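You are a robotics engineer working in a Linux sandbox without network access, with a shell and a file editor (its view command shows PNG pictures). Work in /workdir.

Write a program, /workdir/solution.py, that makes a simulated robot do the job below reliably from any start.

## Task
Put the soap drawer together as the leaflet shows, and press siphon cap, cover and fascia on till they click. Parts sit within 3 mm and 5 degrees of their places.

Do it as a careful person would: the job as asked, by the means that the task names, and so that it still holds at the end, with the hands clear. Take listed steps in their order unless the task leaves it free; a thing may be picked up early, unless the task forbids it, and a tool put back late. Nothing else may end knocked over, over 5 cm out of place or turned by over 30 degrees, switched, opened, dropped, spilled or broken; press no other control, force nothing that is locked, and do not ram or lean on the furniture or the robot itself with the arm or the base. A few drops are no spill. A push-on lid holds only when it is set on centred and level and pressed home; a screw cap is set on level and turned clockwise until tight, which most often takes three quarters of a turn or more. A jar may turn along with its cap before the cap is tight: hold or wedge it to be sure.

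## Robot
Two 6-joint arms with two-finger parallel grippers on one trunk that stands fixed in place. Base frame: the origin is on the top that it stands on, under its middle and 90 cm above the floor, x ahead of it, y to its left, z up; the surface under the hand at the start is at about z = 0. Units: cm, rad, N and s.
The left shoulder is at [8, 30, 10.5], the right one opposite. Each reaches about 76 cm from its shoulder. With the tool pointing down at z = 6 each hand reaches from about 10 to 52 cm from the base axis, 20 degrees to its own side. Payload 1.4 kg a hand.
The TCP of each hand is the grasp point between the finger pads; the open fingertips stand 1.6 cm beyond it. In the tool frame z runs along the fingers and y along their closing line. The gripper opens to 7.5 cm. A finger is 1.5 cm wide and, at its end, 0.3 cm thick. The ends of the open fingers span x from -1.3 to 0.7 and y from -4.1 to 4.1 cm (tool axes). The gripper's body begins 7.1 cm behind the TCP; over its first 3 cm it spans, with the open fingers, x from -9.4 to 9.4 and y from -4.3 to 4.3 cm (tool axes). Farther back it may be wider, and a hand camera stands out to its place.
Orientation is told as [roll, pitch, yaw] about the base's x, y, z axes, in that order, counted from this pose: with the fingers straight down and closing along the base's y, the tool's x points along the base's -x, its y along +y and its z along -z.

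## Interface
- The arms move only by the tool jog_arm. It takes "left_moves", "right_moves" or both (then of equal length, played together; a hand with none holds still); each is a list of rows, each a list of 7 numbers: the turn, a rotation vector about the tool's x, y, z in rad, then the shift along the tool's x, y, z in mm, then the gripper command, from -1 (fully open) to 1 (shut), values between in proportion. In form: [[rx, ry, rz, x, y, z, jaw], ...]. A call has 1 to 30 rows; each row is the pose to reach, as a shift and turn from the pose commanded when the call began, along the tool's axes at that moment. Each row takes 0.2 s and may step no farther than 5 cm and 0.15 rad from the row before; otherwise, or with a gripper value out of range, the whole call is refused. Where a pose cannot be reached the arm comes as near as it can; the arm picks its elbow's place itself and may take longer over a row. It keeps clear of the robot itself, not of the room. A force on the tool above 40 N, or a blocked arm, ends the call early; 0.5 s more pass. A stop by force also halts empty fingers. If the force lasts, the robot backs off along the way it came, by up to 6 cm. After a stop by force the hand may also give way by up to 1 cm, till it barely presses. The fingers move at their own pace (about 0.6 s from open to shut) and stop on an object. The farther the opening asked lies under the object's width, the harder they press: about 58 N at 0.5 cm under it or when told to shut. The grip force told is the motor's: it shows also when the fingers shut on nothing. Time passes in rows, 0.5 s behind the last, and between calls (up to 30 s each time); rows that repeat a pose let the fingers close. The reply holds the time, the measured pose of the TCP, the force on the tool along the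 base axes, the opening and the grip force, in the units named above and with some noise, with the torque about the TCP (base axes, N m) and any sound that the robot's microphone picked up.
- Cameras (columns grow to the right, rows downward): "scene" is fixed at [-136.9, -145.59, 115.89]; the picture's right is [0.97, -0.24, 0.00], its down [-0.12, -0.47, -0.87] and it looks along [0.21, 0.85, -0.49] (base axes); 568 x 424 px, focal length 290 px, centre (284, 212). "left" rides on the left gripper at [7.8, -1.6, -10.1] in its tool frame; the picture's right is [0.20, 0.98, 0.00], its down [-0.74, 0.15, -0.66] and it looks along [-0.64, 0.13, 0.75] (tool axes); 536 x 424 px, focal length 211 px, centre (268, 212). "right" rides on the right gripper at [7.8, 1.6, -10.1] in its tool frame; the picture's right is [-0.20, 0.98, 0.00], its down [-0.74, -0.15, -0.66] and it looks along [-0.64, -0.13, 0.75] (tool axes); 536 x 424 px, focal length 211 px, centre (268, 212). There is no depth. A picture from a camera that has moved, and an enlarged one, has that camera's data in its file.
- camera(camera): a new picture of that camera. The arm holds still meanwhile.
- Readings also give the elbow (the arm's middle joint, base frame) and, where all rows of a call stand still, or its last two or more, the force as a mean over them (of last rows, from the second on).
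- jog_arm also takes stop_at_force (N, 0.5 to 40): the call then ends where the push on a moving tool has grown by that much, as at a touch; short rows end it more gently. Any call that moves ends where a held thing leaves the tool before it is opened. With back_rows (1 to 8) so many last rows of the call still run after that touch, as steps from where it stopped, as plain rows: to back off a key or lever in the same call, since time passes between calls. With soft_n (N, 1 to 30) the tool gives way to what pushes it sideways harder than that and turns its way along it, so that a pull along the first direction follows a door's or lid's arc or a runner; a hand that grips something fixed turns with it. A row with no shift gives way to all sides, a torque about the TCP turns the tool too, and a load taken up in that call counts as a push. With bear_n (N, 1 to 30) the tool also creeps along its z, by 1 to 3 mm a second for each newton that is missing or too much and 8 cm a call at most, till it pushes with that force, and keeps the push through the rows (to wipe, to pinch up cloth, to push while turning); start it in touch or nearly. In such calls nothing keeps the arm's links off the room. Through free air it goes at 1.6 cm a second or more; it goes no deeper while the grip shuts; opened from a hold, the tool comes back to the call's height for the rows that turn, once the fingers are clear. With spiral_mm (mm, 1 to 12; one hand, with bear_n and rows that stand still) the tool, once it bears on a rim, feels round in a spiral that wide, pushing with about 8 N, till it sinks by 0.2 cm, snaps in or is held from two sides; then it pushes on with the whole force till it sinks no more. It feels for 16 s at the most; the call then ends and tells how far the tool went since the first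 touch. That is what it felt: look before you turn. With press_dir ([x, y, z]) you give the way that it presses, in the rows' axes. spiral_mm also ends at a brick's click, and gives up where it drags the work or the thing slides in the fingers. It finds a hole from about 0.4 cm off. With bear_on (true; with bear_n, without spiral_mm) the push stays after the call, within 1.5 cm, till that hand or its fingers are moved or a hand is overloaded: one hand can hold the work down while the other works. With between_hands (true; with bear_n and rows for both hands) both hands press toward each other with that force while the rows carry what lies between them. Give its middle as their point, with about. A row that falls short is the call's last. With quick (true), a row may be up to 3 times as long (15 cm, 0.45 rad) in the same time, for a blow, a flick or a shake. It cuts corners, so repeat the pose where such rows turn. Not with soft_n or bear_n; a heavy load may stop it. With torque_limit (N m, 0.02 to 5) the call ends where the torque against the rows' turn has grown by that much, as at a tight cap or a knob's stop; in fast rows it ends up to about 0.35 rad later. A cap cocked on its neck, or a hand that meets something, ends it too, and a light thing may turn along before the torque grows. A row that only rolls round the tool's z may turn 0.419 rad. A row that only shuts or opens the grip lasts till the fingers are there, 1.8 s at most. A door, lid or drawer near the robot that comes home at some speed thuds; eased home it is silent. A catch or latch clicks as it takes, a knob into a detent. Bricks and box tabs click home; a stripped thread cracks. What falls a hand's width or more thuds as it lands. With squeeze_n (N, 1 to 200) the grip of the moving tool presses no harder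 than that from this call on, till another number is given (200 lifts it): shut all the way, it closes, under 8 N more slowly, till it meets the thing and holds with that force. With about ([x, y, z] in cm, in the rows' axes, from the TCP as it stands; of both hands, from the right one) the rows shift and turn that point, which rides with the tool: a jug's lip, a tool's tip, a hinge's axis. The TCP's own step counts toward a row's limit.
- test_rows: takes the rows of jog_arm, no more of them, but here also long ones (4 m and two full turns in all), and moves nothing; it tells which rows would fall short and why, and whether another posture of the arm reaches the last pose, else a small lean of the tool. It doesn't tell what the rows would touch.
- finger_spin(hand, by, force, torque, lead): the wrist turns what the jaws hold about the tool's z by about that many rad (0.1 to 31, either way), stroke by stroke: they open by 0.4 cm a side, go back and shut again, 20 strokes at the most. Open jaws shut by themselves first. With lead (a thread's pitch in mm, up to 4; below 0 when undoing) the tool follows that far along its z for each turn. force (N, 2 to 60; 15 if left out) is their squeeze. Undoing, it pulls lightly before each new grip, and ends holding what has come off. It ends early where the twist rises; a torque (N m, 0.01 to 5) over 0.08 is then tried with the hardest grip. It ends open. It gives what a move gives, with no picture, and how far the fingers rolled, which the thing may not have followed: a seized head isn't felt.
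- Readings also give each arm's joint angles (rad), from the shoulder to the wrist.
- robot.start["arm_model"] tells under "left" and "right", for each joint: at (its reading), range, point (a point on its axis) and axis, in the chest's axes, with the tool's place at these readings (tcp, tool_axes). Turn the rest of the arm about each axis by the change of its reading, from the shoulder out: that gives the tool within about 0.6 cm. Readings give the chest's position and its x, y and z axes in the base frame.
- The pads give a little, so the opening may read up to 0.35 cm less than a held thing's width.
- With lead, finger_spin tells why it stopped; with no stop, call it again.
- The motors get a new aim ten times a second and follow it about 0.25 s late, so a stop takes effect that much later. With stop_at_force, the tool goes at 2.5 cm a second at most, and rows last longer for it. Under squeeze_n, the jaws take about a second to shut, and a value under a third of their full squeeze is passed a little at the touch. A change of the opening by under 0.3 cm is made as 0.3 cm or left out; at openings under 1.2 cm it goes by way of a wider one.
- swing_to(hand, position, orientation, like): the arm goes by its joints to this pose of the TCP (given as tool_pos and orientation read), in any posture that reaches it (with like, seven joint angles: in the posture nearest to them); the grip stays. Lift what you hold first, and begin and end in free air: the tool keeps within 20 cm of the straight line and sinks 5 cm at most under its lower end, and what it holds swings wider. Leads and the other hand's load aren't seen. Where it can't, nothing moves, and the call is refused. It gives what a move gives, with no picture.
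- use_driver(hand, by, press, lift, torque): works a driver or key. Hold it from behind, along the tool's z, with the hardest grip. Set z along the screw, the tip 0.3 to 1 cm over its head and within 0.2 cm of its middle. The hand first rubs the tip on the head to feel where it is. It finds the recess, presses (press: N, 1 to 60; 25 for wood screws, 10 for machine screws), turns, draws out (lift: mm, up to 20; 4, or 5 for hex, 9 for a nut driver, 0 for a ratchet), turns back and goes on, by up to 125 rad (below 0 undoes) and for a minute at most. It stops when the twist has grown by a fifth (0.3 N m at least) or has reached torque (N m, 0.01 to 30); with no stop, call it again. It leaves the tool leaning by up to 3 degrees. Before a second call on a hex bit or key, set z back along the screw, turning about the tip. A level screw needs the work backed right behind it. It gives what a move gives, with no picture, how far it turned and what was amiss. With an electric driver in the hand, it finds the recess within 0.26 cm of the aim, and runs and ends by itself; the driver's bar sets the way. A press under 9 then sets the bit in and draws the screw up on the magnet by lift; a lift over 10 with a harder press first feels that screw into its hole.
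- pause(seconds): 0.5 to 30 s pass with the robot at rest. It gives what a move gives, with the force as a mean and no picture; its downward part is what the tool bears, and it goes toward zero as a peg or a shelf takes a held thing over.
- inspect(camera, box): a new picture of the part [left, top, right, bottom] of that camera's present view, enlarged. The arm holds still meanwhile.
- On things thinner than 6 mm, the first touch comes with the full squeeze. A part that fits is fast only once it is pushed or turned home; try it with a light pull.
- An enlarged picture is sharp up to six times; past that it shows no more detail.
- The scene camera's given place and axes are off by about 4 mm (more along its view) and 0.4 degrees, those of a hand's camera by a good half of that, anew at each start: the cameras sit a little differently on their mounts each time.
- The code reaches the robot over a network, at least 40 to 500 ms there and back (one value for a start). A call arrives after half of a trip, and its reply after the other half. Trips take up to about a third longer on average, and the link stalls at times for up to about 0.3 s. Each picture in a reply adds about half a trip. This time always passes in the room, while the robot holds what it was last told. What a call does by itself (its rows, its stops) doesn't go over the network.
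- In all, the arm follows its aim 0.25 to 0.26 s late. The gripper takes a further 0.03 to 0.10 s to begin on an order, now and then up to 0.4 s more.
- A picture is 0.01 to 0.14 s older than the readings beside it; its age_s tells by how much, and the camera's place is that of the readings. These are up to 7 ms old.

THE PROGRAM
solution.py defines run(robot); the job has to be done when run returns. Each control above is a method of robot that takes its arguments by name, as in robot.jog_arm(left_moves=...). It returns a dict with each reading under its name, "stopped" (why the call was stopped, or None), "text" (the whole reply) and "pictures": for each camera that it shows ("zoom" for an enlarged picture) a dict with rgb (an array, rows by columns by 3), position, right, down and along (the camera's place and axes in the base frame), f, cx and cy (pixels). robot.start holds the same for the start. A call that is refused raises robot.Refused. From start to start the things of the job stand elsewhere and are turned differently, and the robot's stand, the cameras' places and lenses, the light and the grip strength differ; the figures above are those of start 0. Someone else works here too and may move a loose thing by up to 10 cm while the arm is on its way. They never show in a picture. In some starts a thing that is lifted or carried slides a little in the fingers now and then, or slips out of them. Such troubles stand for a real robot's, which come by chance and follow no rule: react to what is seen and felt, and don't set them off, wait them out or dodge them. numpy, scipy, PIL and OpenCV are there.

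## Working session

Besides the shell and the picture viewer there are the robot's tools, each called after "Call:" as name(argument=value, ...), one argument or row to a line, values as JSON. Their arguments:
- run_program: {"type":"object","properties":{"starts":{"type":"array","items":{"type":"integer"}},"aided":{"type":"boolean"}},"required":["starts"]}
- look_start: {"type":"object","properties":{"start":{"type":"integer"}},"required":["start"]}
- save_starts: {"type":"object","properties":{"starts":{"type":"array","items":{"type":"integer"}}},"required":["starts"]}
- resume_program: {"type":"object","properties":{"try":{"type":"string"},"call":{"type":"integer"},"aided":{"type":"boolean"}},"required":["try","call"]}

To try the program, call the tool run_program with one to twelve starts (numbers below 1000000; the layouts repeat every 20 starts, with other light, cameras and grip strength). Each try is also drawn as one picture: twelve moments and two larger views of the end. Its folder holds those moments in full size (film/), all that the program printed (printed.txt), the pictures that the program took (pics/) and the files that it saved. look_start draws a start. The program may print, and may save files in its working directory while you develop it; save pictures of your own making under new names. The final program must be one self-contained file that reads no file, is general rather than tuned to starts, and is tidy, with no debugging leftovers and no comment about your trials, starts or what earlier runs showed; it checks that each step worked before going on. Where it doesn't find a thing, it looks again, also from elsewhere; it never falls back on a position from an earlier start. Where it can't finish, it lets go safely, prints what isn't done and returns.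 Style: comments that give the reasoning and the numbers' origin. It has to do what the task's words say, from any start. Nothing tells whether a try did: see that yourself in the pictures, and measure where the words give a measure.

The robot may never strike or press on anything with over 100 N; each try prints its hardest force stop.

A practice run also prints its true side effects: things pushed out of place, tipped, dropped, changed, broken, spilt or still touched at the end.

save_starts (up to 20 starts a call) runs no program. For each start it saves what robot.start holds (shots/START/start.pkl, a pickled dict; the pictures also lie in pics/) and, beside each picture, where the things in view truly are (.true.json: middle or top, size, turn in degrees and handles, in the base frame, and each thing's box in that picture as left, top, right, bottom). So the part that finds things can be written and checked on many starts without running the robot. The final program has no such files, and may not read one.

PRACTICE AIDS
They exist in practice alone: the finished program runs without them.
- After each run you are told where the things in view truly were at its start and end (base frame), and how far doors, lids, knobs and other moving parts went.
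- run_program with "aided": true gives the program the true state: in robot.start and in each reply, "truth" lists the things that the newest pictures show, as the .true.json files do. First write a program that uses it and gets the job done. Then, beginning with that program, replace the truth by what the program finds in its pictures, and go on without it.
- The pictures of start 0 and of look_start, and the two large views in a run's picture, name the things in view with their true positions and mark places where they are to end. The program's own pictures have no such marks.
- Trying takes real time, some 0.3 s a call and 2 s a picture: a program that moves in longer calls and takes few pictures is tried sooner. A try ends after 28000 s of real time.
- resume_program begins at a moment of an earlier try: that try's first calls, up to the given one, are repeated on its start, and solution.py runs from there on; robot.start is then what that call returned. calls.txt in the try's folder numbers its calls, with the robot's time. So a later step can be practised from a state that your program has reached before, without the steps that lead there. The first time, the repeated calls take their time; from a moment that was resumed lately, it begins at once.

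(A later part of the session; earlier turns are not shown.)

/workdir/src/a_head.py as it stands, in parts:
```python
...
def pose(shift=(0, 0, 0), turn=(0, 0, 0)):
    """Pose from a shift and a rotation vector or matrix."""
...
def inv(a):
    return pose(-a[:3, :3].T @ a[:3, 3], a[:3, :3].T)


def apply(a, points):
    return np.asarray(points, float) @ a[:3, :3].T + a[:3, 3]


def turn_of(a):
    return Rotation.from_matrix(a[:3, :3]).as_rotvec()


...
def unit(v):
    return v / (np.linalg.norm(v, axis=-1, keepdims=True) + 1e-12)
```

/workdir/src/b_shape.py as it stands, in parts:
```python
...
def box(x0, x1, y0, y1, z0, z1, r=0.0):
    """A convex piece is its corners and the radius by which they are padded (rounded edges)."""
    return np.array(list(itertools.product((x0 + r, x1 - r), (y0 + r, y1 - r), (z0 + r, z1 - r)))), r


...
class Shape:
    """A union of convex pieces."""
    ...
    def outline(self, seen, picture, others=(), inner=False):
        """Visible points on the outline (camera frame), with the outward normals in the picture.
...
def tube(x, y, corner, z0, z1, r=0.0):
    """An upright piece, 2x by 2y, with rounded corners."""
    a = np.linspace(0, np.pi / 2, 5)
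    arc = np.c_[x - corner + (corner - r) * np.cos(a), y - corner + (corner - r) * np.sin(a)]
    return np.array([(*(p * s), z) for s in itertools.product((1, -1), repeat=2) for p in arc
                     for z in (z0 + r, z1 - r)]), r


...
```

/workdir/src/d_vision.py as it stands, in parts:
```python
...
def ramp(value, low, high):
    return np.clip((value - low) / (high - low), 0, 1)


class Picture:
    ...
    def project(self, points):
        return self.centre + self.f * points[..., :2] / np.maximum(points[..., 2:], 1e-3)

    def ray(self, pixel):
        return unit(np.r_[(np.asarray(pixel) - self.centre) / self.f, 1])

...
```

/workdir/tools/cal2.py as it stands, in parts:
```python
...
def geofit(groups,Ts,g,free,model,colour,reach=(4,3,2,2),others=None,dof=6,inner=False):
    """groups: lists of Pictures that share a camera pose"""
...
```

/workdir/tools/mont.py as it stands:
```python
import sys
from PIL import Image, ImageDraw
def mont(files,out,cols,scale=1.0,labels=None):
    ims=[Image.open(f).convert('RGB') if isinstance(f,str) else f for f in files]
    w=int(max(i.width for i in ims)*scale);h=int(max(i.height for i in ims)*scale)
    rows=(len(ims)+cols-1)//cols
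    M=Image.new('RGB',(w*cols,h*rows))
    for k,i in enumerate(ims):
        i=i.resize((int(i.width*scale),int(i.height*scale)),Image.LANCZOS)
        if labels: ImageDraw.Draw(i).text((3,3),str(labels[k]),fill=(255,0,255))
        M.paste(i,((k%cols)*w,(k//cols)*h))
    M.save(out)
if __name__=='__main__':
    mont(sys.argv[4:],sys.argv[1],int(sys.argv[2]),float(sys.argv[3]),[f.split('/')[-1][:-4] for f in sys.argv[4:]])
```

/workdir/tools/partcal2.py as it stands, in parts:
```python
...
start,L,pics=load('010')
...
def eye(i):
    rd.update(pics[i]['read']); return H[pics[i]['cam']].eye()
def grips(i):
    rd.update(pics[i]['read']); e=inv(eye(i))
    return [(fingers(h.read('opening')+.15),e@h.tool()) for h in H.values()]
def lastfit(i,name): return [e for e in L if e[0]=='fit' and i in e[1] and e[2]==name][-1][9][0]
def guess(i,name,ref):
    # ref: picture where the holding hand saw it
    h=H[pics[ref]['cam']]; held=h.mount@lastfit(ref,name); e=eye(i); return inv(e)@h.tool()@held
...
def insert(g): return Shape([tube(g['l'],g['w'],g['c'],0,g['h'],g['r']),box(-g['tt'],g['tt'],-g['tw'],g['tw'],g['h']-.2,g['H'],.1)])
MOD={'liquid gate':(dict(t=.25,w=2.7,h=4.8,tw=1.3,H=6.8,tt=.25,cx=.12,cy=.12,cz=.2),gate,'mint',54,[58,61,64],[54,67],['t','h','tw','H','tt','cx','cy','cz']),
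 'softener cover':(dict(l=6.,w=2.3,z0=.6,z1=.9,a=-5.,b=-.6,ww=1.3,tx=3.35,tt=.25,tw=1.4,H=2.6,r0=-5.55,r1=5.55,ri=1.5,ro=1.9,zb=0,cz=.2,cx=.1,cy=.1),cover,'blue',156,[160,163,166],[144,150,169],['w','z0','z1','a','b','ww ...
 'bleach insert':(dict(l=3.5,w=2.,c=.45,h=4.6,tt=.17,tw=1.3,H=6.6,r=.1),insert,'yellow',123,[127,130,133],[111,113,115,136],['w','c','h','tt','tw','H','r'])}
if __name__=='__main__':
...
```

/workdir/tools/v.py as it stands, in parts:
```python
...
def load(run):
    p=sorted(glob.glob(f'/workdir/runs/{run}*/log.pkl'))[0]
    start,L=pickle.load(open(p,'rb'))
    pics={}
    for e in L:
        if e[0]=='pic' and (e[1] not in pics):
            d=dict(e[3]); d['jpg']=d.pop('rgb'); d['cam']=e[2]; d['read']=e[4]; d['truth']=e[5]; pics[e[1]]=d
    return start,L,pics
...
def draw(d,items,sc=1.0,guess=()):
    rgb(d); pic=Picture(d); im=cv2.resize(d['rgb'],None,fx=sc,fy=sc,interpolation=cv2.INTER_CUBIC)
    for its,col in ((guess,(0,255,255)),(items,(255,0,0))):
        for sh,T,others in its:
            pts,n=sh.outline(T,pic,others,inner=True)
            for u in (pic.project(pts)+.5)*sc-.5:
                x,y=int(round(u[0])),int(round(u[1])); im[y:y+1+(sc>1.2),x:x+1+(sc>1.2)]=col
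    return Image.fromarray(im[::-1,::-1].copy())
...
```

View /workdir/view/a.png

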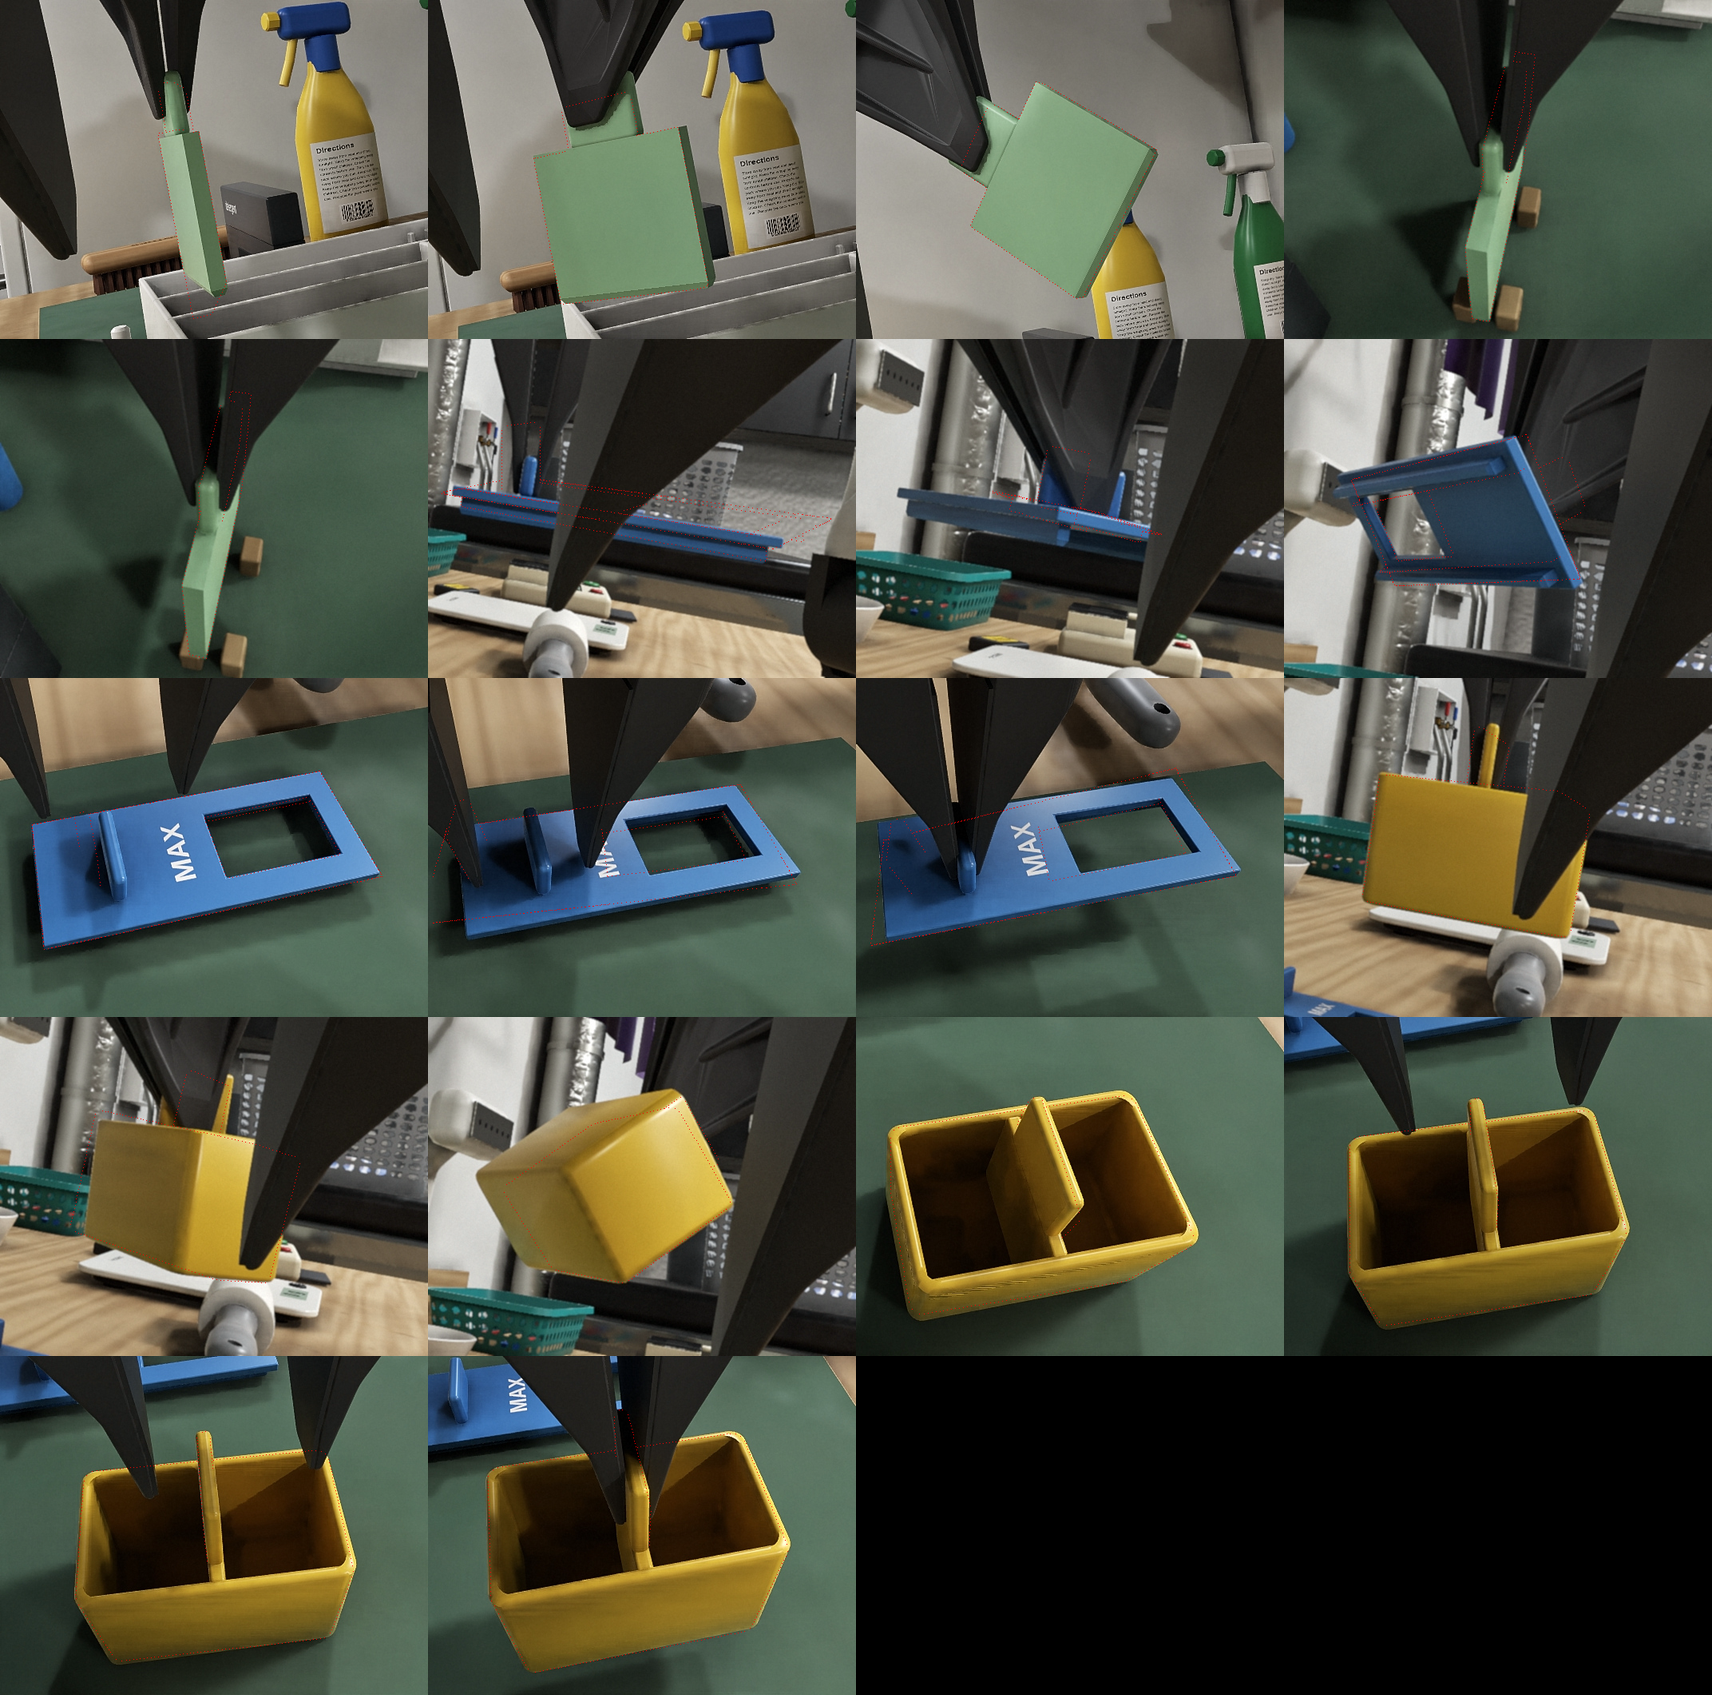

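```bash
cd /workdir && cat > tools/partcal4.py <<'E'
import sys; sys.path.insert(0,'tools')
from partcal2 import *
class Any(Picture):
    def edges(s,at,normals,reach,colour):
        steps=np.arange(-reach-2,reach+2.01,.5); line=at[:,None]+steps[None,:,None]*normals[:,None]; across=normals[:,None,::-1]*(1,-1)
        rgb=sum(cv2.remap(s.rgb,(line+k*across).astype(np.float32),None,cv2.INTER_CUBIC,borderMode=cv2.BORDER_REPLICATE) for k in(-1.5,0,1.5))/3
        drop=rgb[:,3:-5]-rgb[:,5:-3]; drop=drop-.7*drop.mean(2,keepdims=True); sharp=np.linalg.norm(drop,axis=2); steps=steps[4:-4]
        b,h,a=sharp[:,:-2],sharp[:,1:-1],sharp[:,2:]; score=ramp(h,1.5,6)*((h>b)&(h>=a))
        best=(score*h*np.exp(-(steps[1:-1]/reach)**2*.5)).argmax(1); k=np.arange(len(at)),best
        return steps[best+1]+np.clip((b[k]-a[k])/(4*np.minimum(b[k]-2*h[k]+a[k],-1e-6)),-.3,.3),score[k]
def coarse(p,sh,T,o,colour):
    r,g,b=np.log(p.rgb+8).transpose(2,0,1)
    c={'mint':np.clip(np.minimum(g-r,g-b),0,.2),'blue':np.clip(b-r,0,.8),'yellow':np.clip(g-b-.35,0,.8)}[colour]
    gy,gx=np.gradient(cv2.GaussianBlur(c,(0,0),2)); best=(-1e9,)
    for sc in np.arange(.94,1.061,.015):
      for roll in (-.04,-.02,0,.02,.04):
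        m=apply(T,sh.middle); T1=pose(m*sc)@pose(turn=unit(m)*roll)@pose(-m)@T
        pts,n=sh.outline(T1,p,o); at=p.project(pts).round().astype(int)
        s=0
        for G,k in((gx,0),(gy,1)):
            t=np.zeros(c.shape,np.float32); np.add.at(t,(at[:,1],at[:,0]),-n[:,k]); s=s+cv2.matchTemplate(np.pad(G,70).astype(np.float32),t,cv2.TM_CCORR)
        s=s/len(at)**.5
        if s.max()>best[0]:
            dy,dx=np.array(np.unravel_index(s.argmax(),s.shape))-70; u=p.project(m); a,b2=p.ray(u),p.ray(u+(dx,dy))
            best=(s.max(),pose(turn=np.cross(a,b2))@T1,sc,roll,dx,dy)
    print('   coarse',best[2:]); return best[1]
def insert(g):
    lo=tube(g['l']-g['dl'],g['w']-g['dw'],g['c'],0,.9,g['rb'])[0]; hi=tube(g['l'],g['w'],g['c'],g['h']-.9,g['h'],g['rb'])[0]
    return Shape([(np.r_[lo[lo[:,2]<.45],hi[hi[:,2]>g['h']-.45]],g['rb']),box(-g['tt'],g['tt'],-g['tw'],g['tw'],g['h']-.2,g['H'],.1)])
MOD['bleach insert']=(dict(l=3.5,w=2.,c=.45,h=4.8,tt=.17,tw=1.4,H=6.6,rb=.12,dl=.02,dw=.02),insert,'yellow',123,[127,130,133],[111,113,115,136],['w','c','h','tt','tw','H','rb','dl','dw'])
MOD['liquid gate'][-1][:]=['t','h','tw','H','cx','cy']
MOD['liquid gate'][0].update(h=4.9,cz=.15,cx=.1,cy=.1)
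MOD['softener cover'][-1][:]=['w','z0','z1','r0','r1','ro','tx','tw','H','cy']
MOD['softener cover'][0].update(z0=.55,z1=.85,cx=.02,cy=.06,ro=1.9)
ims=[]
for name,(g,model,colour,ref,oth,own,free) in MOD.items():
    if len(sys.argv)>1 and sys.argv[1] not in name: continue
    Ts=[];Gs=[];Os=[]; sh=model(g)
    for i in oth+own:
        p=Any(rgb(pics[i])); o=grips(i); t=[t for t in pics[i]['truth'] if t['name']==name][0]
        if i in oth:
            W=eye(i)@guess(i,name,ref); d=np.array(t['centre'])-apply(W,sh.middle)+(0.7*(pics[i]['cam']=='left'),0,0); T=inv(eye(i))@pose(d)@W
            k=0 if pics[i]['cam']=='right' else 1
            T=coarse(p,sh,T,[o[1-k]],colour); o[k]=(o[k][0],T@inv(guess(i,name,ref))@o[k][1])
        else:
            W=eye(i)@lastfit(i,name); W=pose((W[0,3],W[1,3],t['foot_top_z'][0]),(0,0,0)); T=coarse(p,sh,inv(eye(i))@W,o,colour)
        Ts.append(T);Gs.append([p]);Os.append(o)
    _,Ts=geofit(Gs,Ts,g,[],model,colour,reach=(6,4),others=Os)
    g,Ts=geofit(Gs,Ts,g,free,model,colour,reach=(6,5,4,3,2,2),others=Os)
    for i,T,o in zip(oth+own,Ts,Os):
        W=eye(i)@T; print('   ',i,W[:3,3],np.degrees(turn_of(W)))
        if i in oth+own[:1]: ims.append(draw(pics[i],[(model(g),T,o)],1.3))
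mont(ims,'view/a.png',4,.5)
E
time python3 tools/partcal4.py | grep -v coarse
```

```text
med 0.127 639 {}
med 0.08 617 {'t': '0.281~0.009', 'h': '4.796~0.030', 'tw': '1.269~0.008', 'H': '6.661~0.049', 'cx': '0.060~0.028', 'cy': '0.085~0.027'}
    58 [26.307  7.044  8.953] [-1.159 -1.889 -0.179]
    61 [26.753  8.594  8.93 ] [-1.5   -1.474 47.692]
    64 [30.432  5.657 14.67 ] [-47.174 -22.313  44.35 ]
    54 [31.392 35.96   1.708] [ 1.554 -0.448  0.194]
    67 [31.095 37.484  3.397] [9.863 2.271 0.823]
med 0.266 2237 {}
med 0.19 2127 {'w': '2.258~0.003', 'z0': '0.574~0.004', 'z1': '0.914~0.004', 'r0': '-5.794~0.015', 'r1': '5.464~0.014', 'ro': '1.879~0.010', 'tx': '3.390~0.012', 'tw': '1.479~0.028', 'H': '2.910~0.157', 'cy': '-0.018~0.009'}
    160 [23.116 -6.513 13.709] [-0.537  0.111  9.342]
    163 [29.264 -9.42  13.66 ] [ -1.112  -2.364 133.608]
    166 [31.107 -9.704 17.203] [-24.96  -57.611 121.565]
    144 [ 34.481 -22.435   0.694] [0.951 0.736 0.675]
    150 [ 34.534 -22.279   0.815] [-0.882  0.047  1.027]
    169 [ 34.74  -22.286   3.22 ] [-1.081 -0.365  1.232]
med 0.181 1239 {}
med 0.111 1211 {'w': '2.009~0.004', 'c': '0.257~0.010', 'h': '4.740~0.007', 'tt': '0.203~0.008', 'tw': '1.409~0.014', 'H': '6.534~0.023', 'rb': '0.202~0.003', 'dl': '0.076~0.006', 'dw': '0.078~0.008'}
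    127 [27.033 -9.164 10.27 ] [-2.53  -0.532 10.672]
    130 [27.323 -7.592 10.567] [ -1.211  -1.049 132.985]
    133 [30.694 -6.226 14.856] [-24.413 -56.029 122.157]
    111 [ 32.412 -11.465   0.465] [-0.281  0.27  -3.044]
    113 [ 32.479 -11.507   0.089] [ 1.136  0.944 -3.399]
    115 [ 32.522 -11.634   0.073] [ 0.486  0.984 -3.385]
    136 [ 32.303 -11.373   2.723] [0.918 0.352 0.359]
real	0m24.623s
user	0m21.686s
sys	0m2.478s
```

View /workdir/view/a.png

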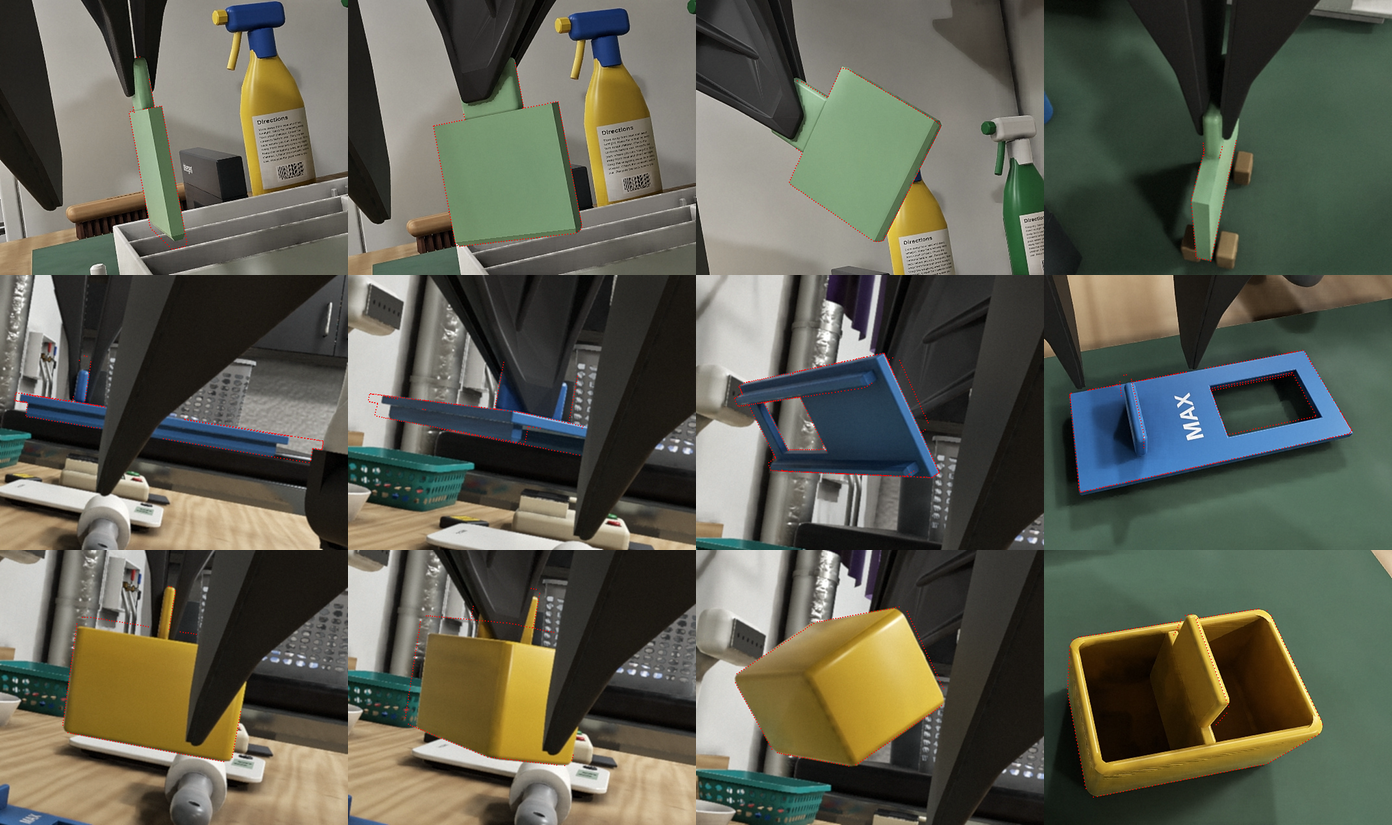

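```bash
cd /workdir && python3 - <<'E'
import sys; sys.path.insert(0,'tools')
from v import *
s,L,p=load('010')
ims=[draw(p[i],[],1.5).crop(b) for i,b in((127,(100,50,700,550)),(130,(100,50,700,550)),(113,(80,80,700,580)))]
mont(ims,'view/a.png',3)
print([(p[i]['f'],p[i]['cx'],p[i]['cy'],p[i]['rgb'].shape) for i in (127,130,113)])
E
```

```text
[(1091.3, 451.6, 325.8, (424, 536, 3)), (1104.8, 440.7, 314.1, (424, 536, 3)), (791.9, 264.2, 416.5, (424, 536, 3))]
```

View /workdir/view/a.png

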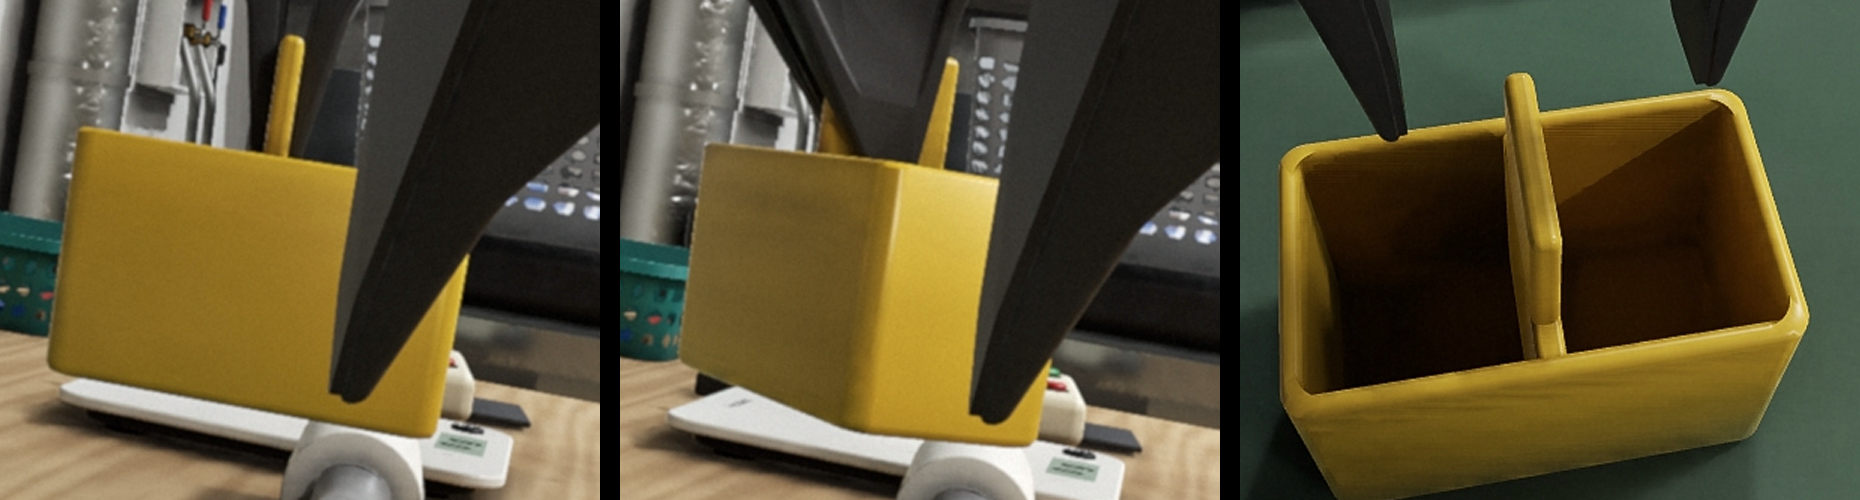

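```bash
cd /workdir && sed -i "s/dict(l=3.5,w=2.,c=.45,h=4.8,tt=.17,tw=1.4,H=6.6,rb=.12,dl=.02,dw=.02),insert,'yellow',123,\[127,130,133\],\[111,113,115,136\],\['w','c','h','tt','tw','H','rb','dl','dw'\]/dict(l=3.5,w=2.,c=.38,h=4.4,tt=.2,tw=1.4,H=6.6,rb=.14,dl=.04,dw=.04),insert,'yellow',123,[127,130,133],[111,113,115,136],['w','c','h','tw','H','rb','dl','dw']/; s/np.arange(.94,1.061,.015)/np.arange(.98,1.021,.01)/; s/if i in oth+own\[:1\]/if True/" tools/partcal4.py && python3 tools/partcal4.py insert
```

```text
   coarse (np.float64(1.02), 0, np.int64(-6), np.int64(5))
   coarse (np.float64(1.02), -0.04, np.int64(-1), np.int64(-3))
   coarse (np.float64(1.01), -0.04, np.int64(0), np.int64(1))
   coarse (np.float64(1.02), 0.04, np.int64(6), np.int64(-13))
   coarse (np.float64(1.0), 0.04, np.int64(-1), np.int64(-9))
   coarse (np.float64(1.02), 0.04, np.int64(2), np.int64(-12))
   coarse (np.float64(1.0), -0.02, np.int64(-3), np.int64(-9))
med 0.205 1388 {}
med 0.124 1379 {'w': '2.004~0.003', 'c': '0.383~0.005', 'h': '4.360~0.010', 'tw': '1.353~0.007', 'H': '6.497~0.013', 'rb': '0.126~0.006', 'dl': '0.084~0.005', 'dw': '0.097~0.003'}
    127 [26.928 -8.978 10.257] [-1.026  0.041  7.857]
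    130 [27.305 -9.068 10.355] [  0.653   0.278 131.999]
    133 [30.488 -5.682 14.869] [-24.116 -55.581 122.609]
    111 [ 32.46 -11.39   0.89] [ 0.311  0.518 -3.158]
    113 [ 32.455 -11.274   0.9  ] [-0.052  0.477 -3.165]
    115 [ 32.54  -11.452   0.387] [ 4.924  0.841 -3.424]
    136 [ 32.267 -11.125   3.396] [-0.022 -0.184  0.578]
```

View /workdir/view/a.png

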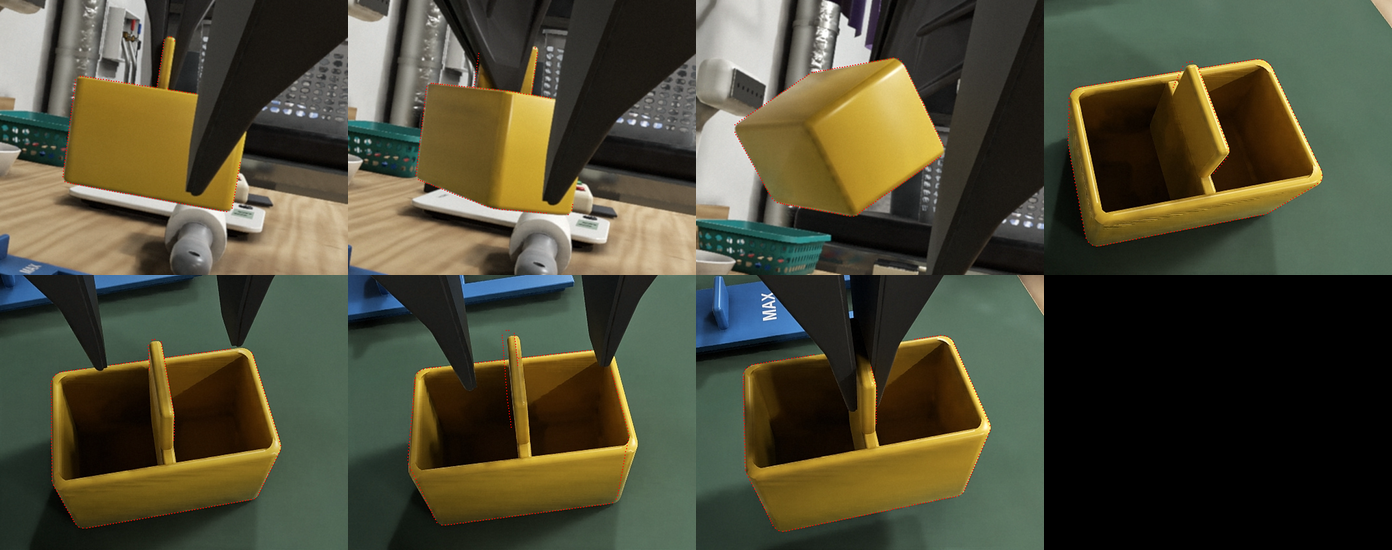

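```bash
cd /workdir && cat > /tmp/t.py <<'E'
import pickle,glob,json,numpy as np,cv2,sys
sys.path.insert(0,'tools'); from mont import mont; from PIL import Image
ims=[]
for d in sorted(glob.glob('shots/*'),key=lambda s:int(s.split('/')[1])):
    s=pickle.load(open(d+'/start.pkl','rb')); o=d+' '
    for c in('left','right'):
        im=s['pictures'][c]['rgb'].astype(np.float32); b=cv2.GaussianBlur(im,(0,0),1.5); r,g,bl=np.log(b+8).transpose(2,0,1)
        m=(np.minimum(g-r,g-bl+.06)>.1)&(bl<g); m[230:]=0
        noise=np.median(np.abs(im-cv2.blur(im,(3,3)))[m])
        o+=f'| {c} n={m.sum():5d} board {np.median(im[m],0)} p90 {np.percentile(im[m][:,1],90):.0f} grip {np.median(im[330:400,200:330].reshape(-1,3),0)} noise {noise:.1f}'
        if c=='left': ims.append(Image.fromarray(s['pictures'][c]['rgb'][:260][::-1,::-1].copy()))
    print(o)
mont(ims,'view/a.png',5,.55)
E
python3 /tmp/t.py
```

```text
shots/0 | left n=63812 board [70. 86. 65.] p90 108 grip [52. 48. 43.] noise 0.4| right n=39563 board [ 78. 102.  82.] p90 115 grip [40. 39. 39.] noise 0.7
shots/1 | left n=59597 board [41. 55. 43.] p90 76 grip [29. 29. 28.] noise 0.8| right n=41594 board [60. 77. 60.] p90 92 grip [28. 27. 25.] noise 0.9
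shots/2 | left n=59880 board [52. 66. 51.] p90 88 grip [34. 33. 31.] noise 0.9| right n=47957 board [58. 76. 57.] p90 88 grip [25. 24. 22.] noise 0.7
shots/3 | left n=79380 board [66. 87. 69.] p90 100 grip [28. 28. 26.] noise 0.8| right n=40929 board [52. 73. 57.] p90 85 grip [23. 24. 23.] noise 0.7
shots/4 | left n=57623 board [67. 84. 70.] p90 110 grip [46. 44. 44.] noise 0.4| right n=49406 board [ 77. 104.  88.] p90 125 grip [37. 38. 40.] noise 0.8
shots/5 | left n=59997 board [61. 74. 59.] p90 102 grip [41. 38. 36.] noise 0.7| right n=44254 board [72. 89. 72.] p90 108 grip [32. 30. 29.] noise 1.0
shots/6 | left n=61070 board [59. 74. 57.] p90 102 grip [39. 37. 34.] noise 0.8| right n=44543 board [79. 97. 75.] p90 115 grip [26. 24. 23.] noise 0.6
shots/7 | left n=62444 board [52. 68. 55.] p90 96 grip [38. 38. 37.] noise 0.8| right n=48132 board [63. 82. 67.] p90 98 grip [28. 28. 28.] noise 0.6
shots/8 | left n=60523 board [55. 71. 57.] p90 100 grip [37. 36. 35.] noise 1.3| right n=43633 board [68. 90. 72.] p90 105 grip [33. 33. 31.] noise 0.9
shots/9 | left n=59970 board [42. 56. 42.] p90 76 grip [30. 30. 27.] noise 0.8| right n=42681 board [52. 65. 50.] p90 79 grip [26. 24. 22.] noise 0.8
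shots/10 | left n=64637 board [52. 69. 56.] p90 91 grip [35. 35. 35.] noise 0.7| right n=50822 board [61. 78. 62.] p90 90 grip [27. 26. 25.] noise 0.6
shots/11 | left n=61874 board [62. 79. 62.] p90 102 grip [42. 40. 37.] noise 0.8| right n=50650 board [73. 94. 74.] p90 107 grip [35. 34. 33.] noise 0.4
shots/12 | left n=60328 board [77. 93. 66.] p90 123 grip [50. 45. 39.] noise 0.8| right n=51700 board [ 79. 100.  74.] p90 114 grip [35. 33. 30.] noise 1.0
shots/13 | left n=58529 board [54. 70. 56.] p90 93 grip [38. 37. 36.] noise 0.4| right n=37988 board [59. 81. 65.] p90 95 grip [30. 30. 29.] noise 0.8
shots/14 | left n=59415 board [47. 63. 50.] p90 84 grip [36. 36. 35.] noise 0.4| right n=41538 board [61. 76. 57.] p90 90 grip [30. 27. 24.] noise 0.6
shots/15 | left n=61252 board [74. 92. 71.] p90 125 grip [47. 45. 42.] noise 0.6| right n=50980 board [ 87. 112.  89.] p90 127 grip [45. 44. 42.] noise 0.7
shots/16 | left n=69094 board [43. 56. 45.] p90 73 grip [30. 29. 28.] noise 0.8| right n=37276 board [66. 86. 72.] p90 100 grip [30. 30. 31.] noise 0.8
shots/17 | left n=59191 board [54. 66. 53.] p90 89 grip [43. 39. 39.] noise 1.0| right n=45540 board [60. 79. 67.] p90 90 grip [28. 27. 28.] noise 0.7
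shots/18 | left n=59580 board [81. 97. 74.] p90 127 grip [54. 49. 45.] noise 0.7| right n=50227 board [ 77. 102.  83.] p90 118 grip [34. 35. 34.] noise 1.0
shots/19 | left n=62539 board [44. 62. 51.] p90 86 grip [32. 34. 33.] noise 1.1| right n=44187 board [61. 83. 68.] p90 96 grip [30. 31. 31.] noise 0.8
```

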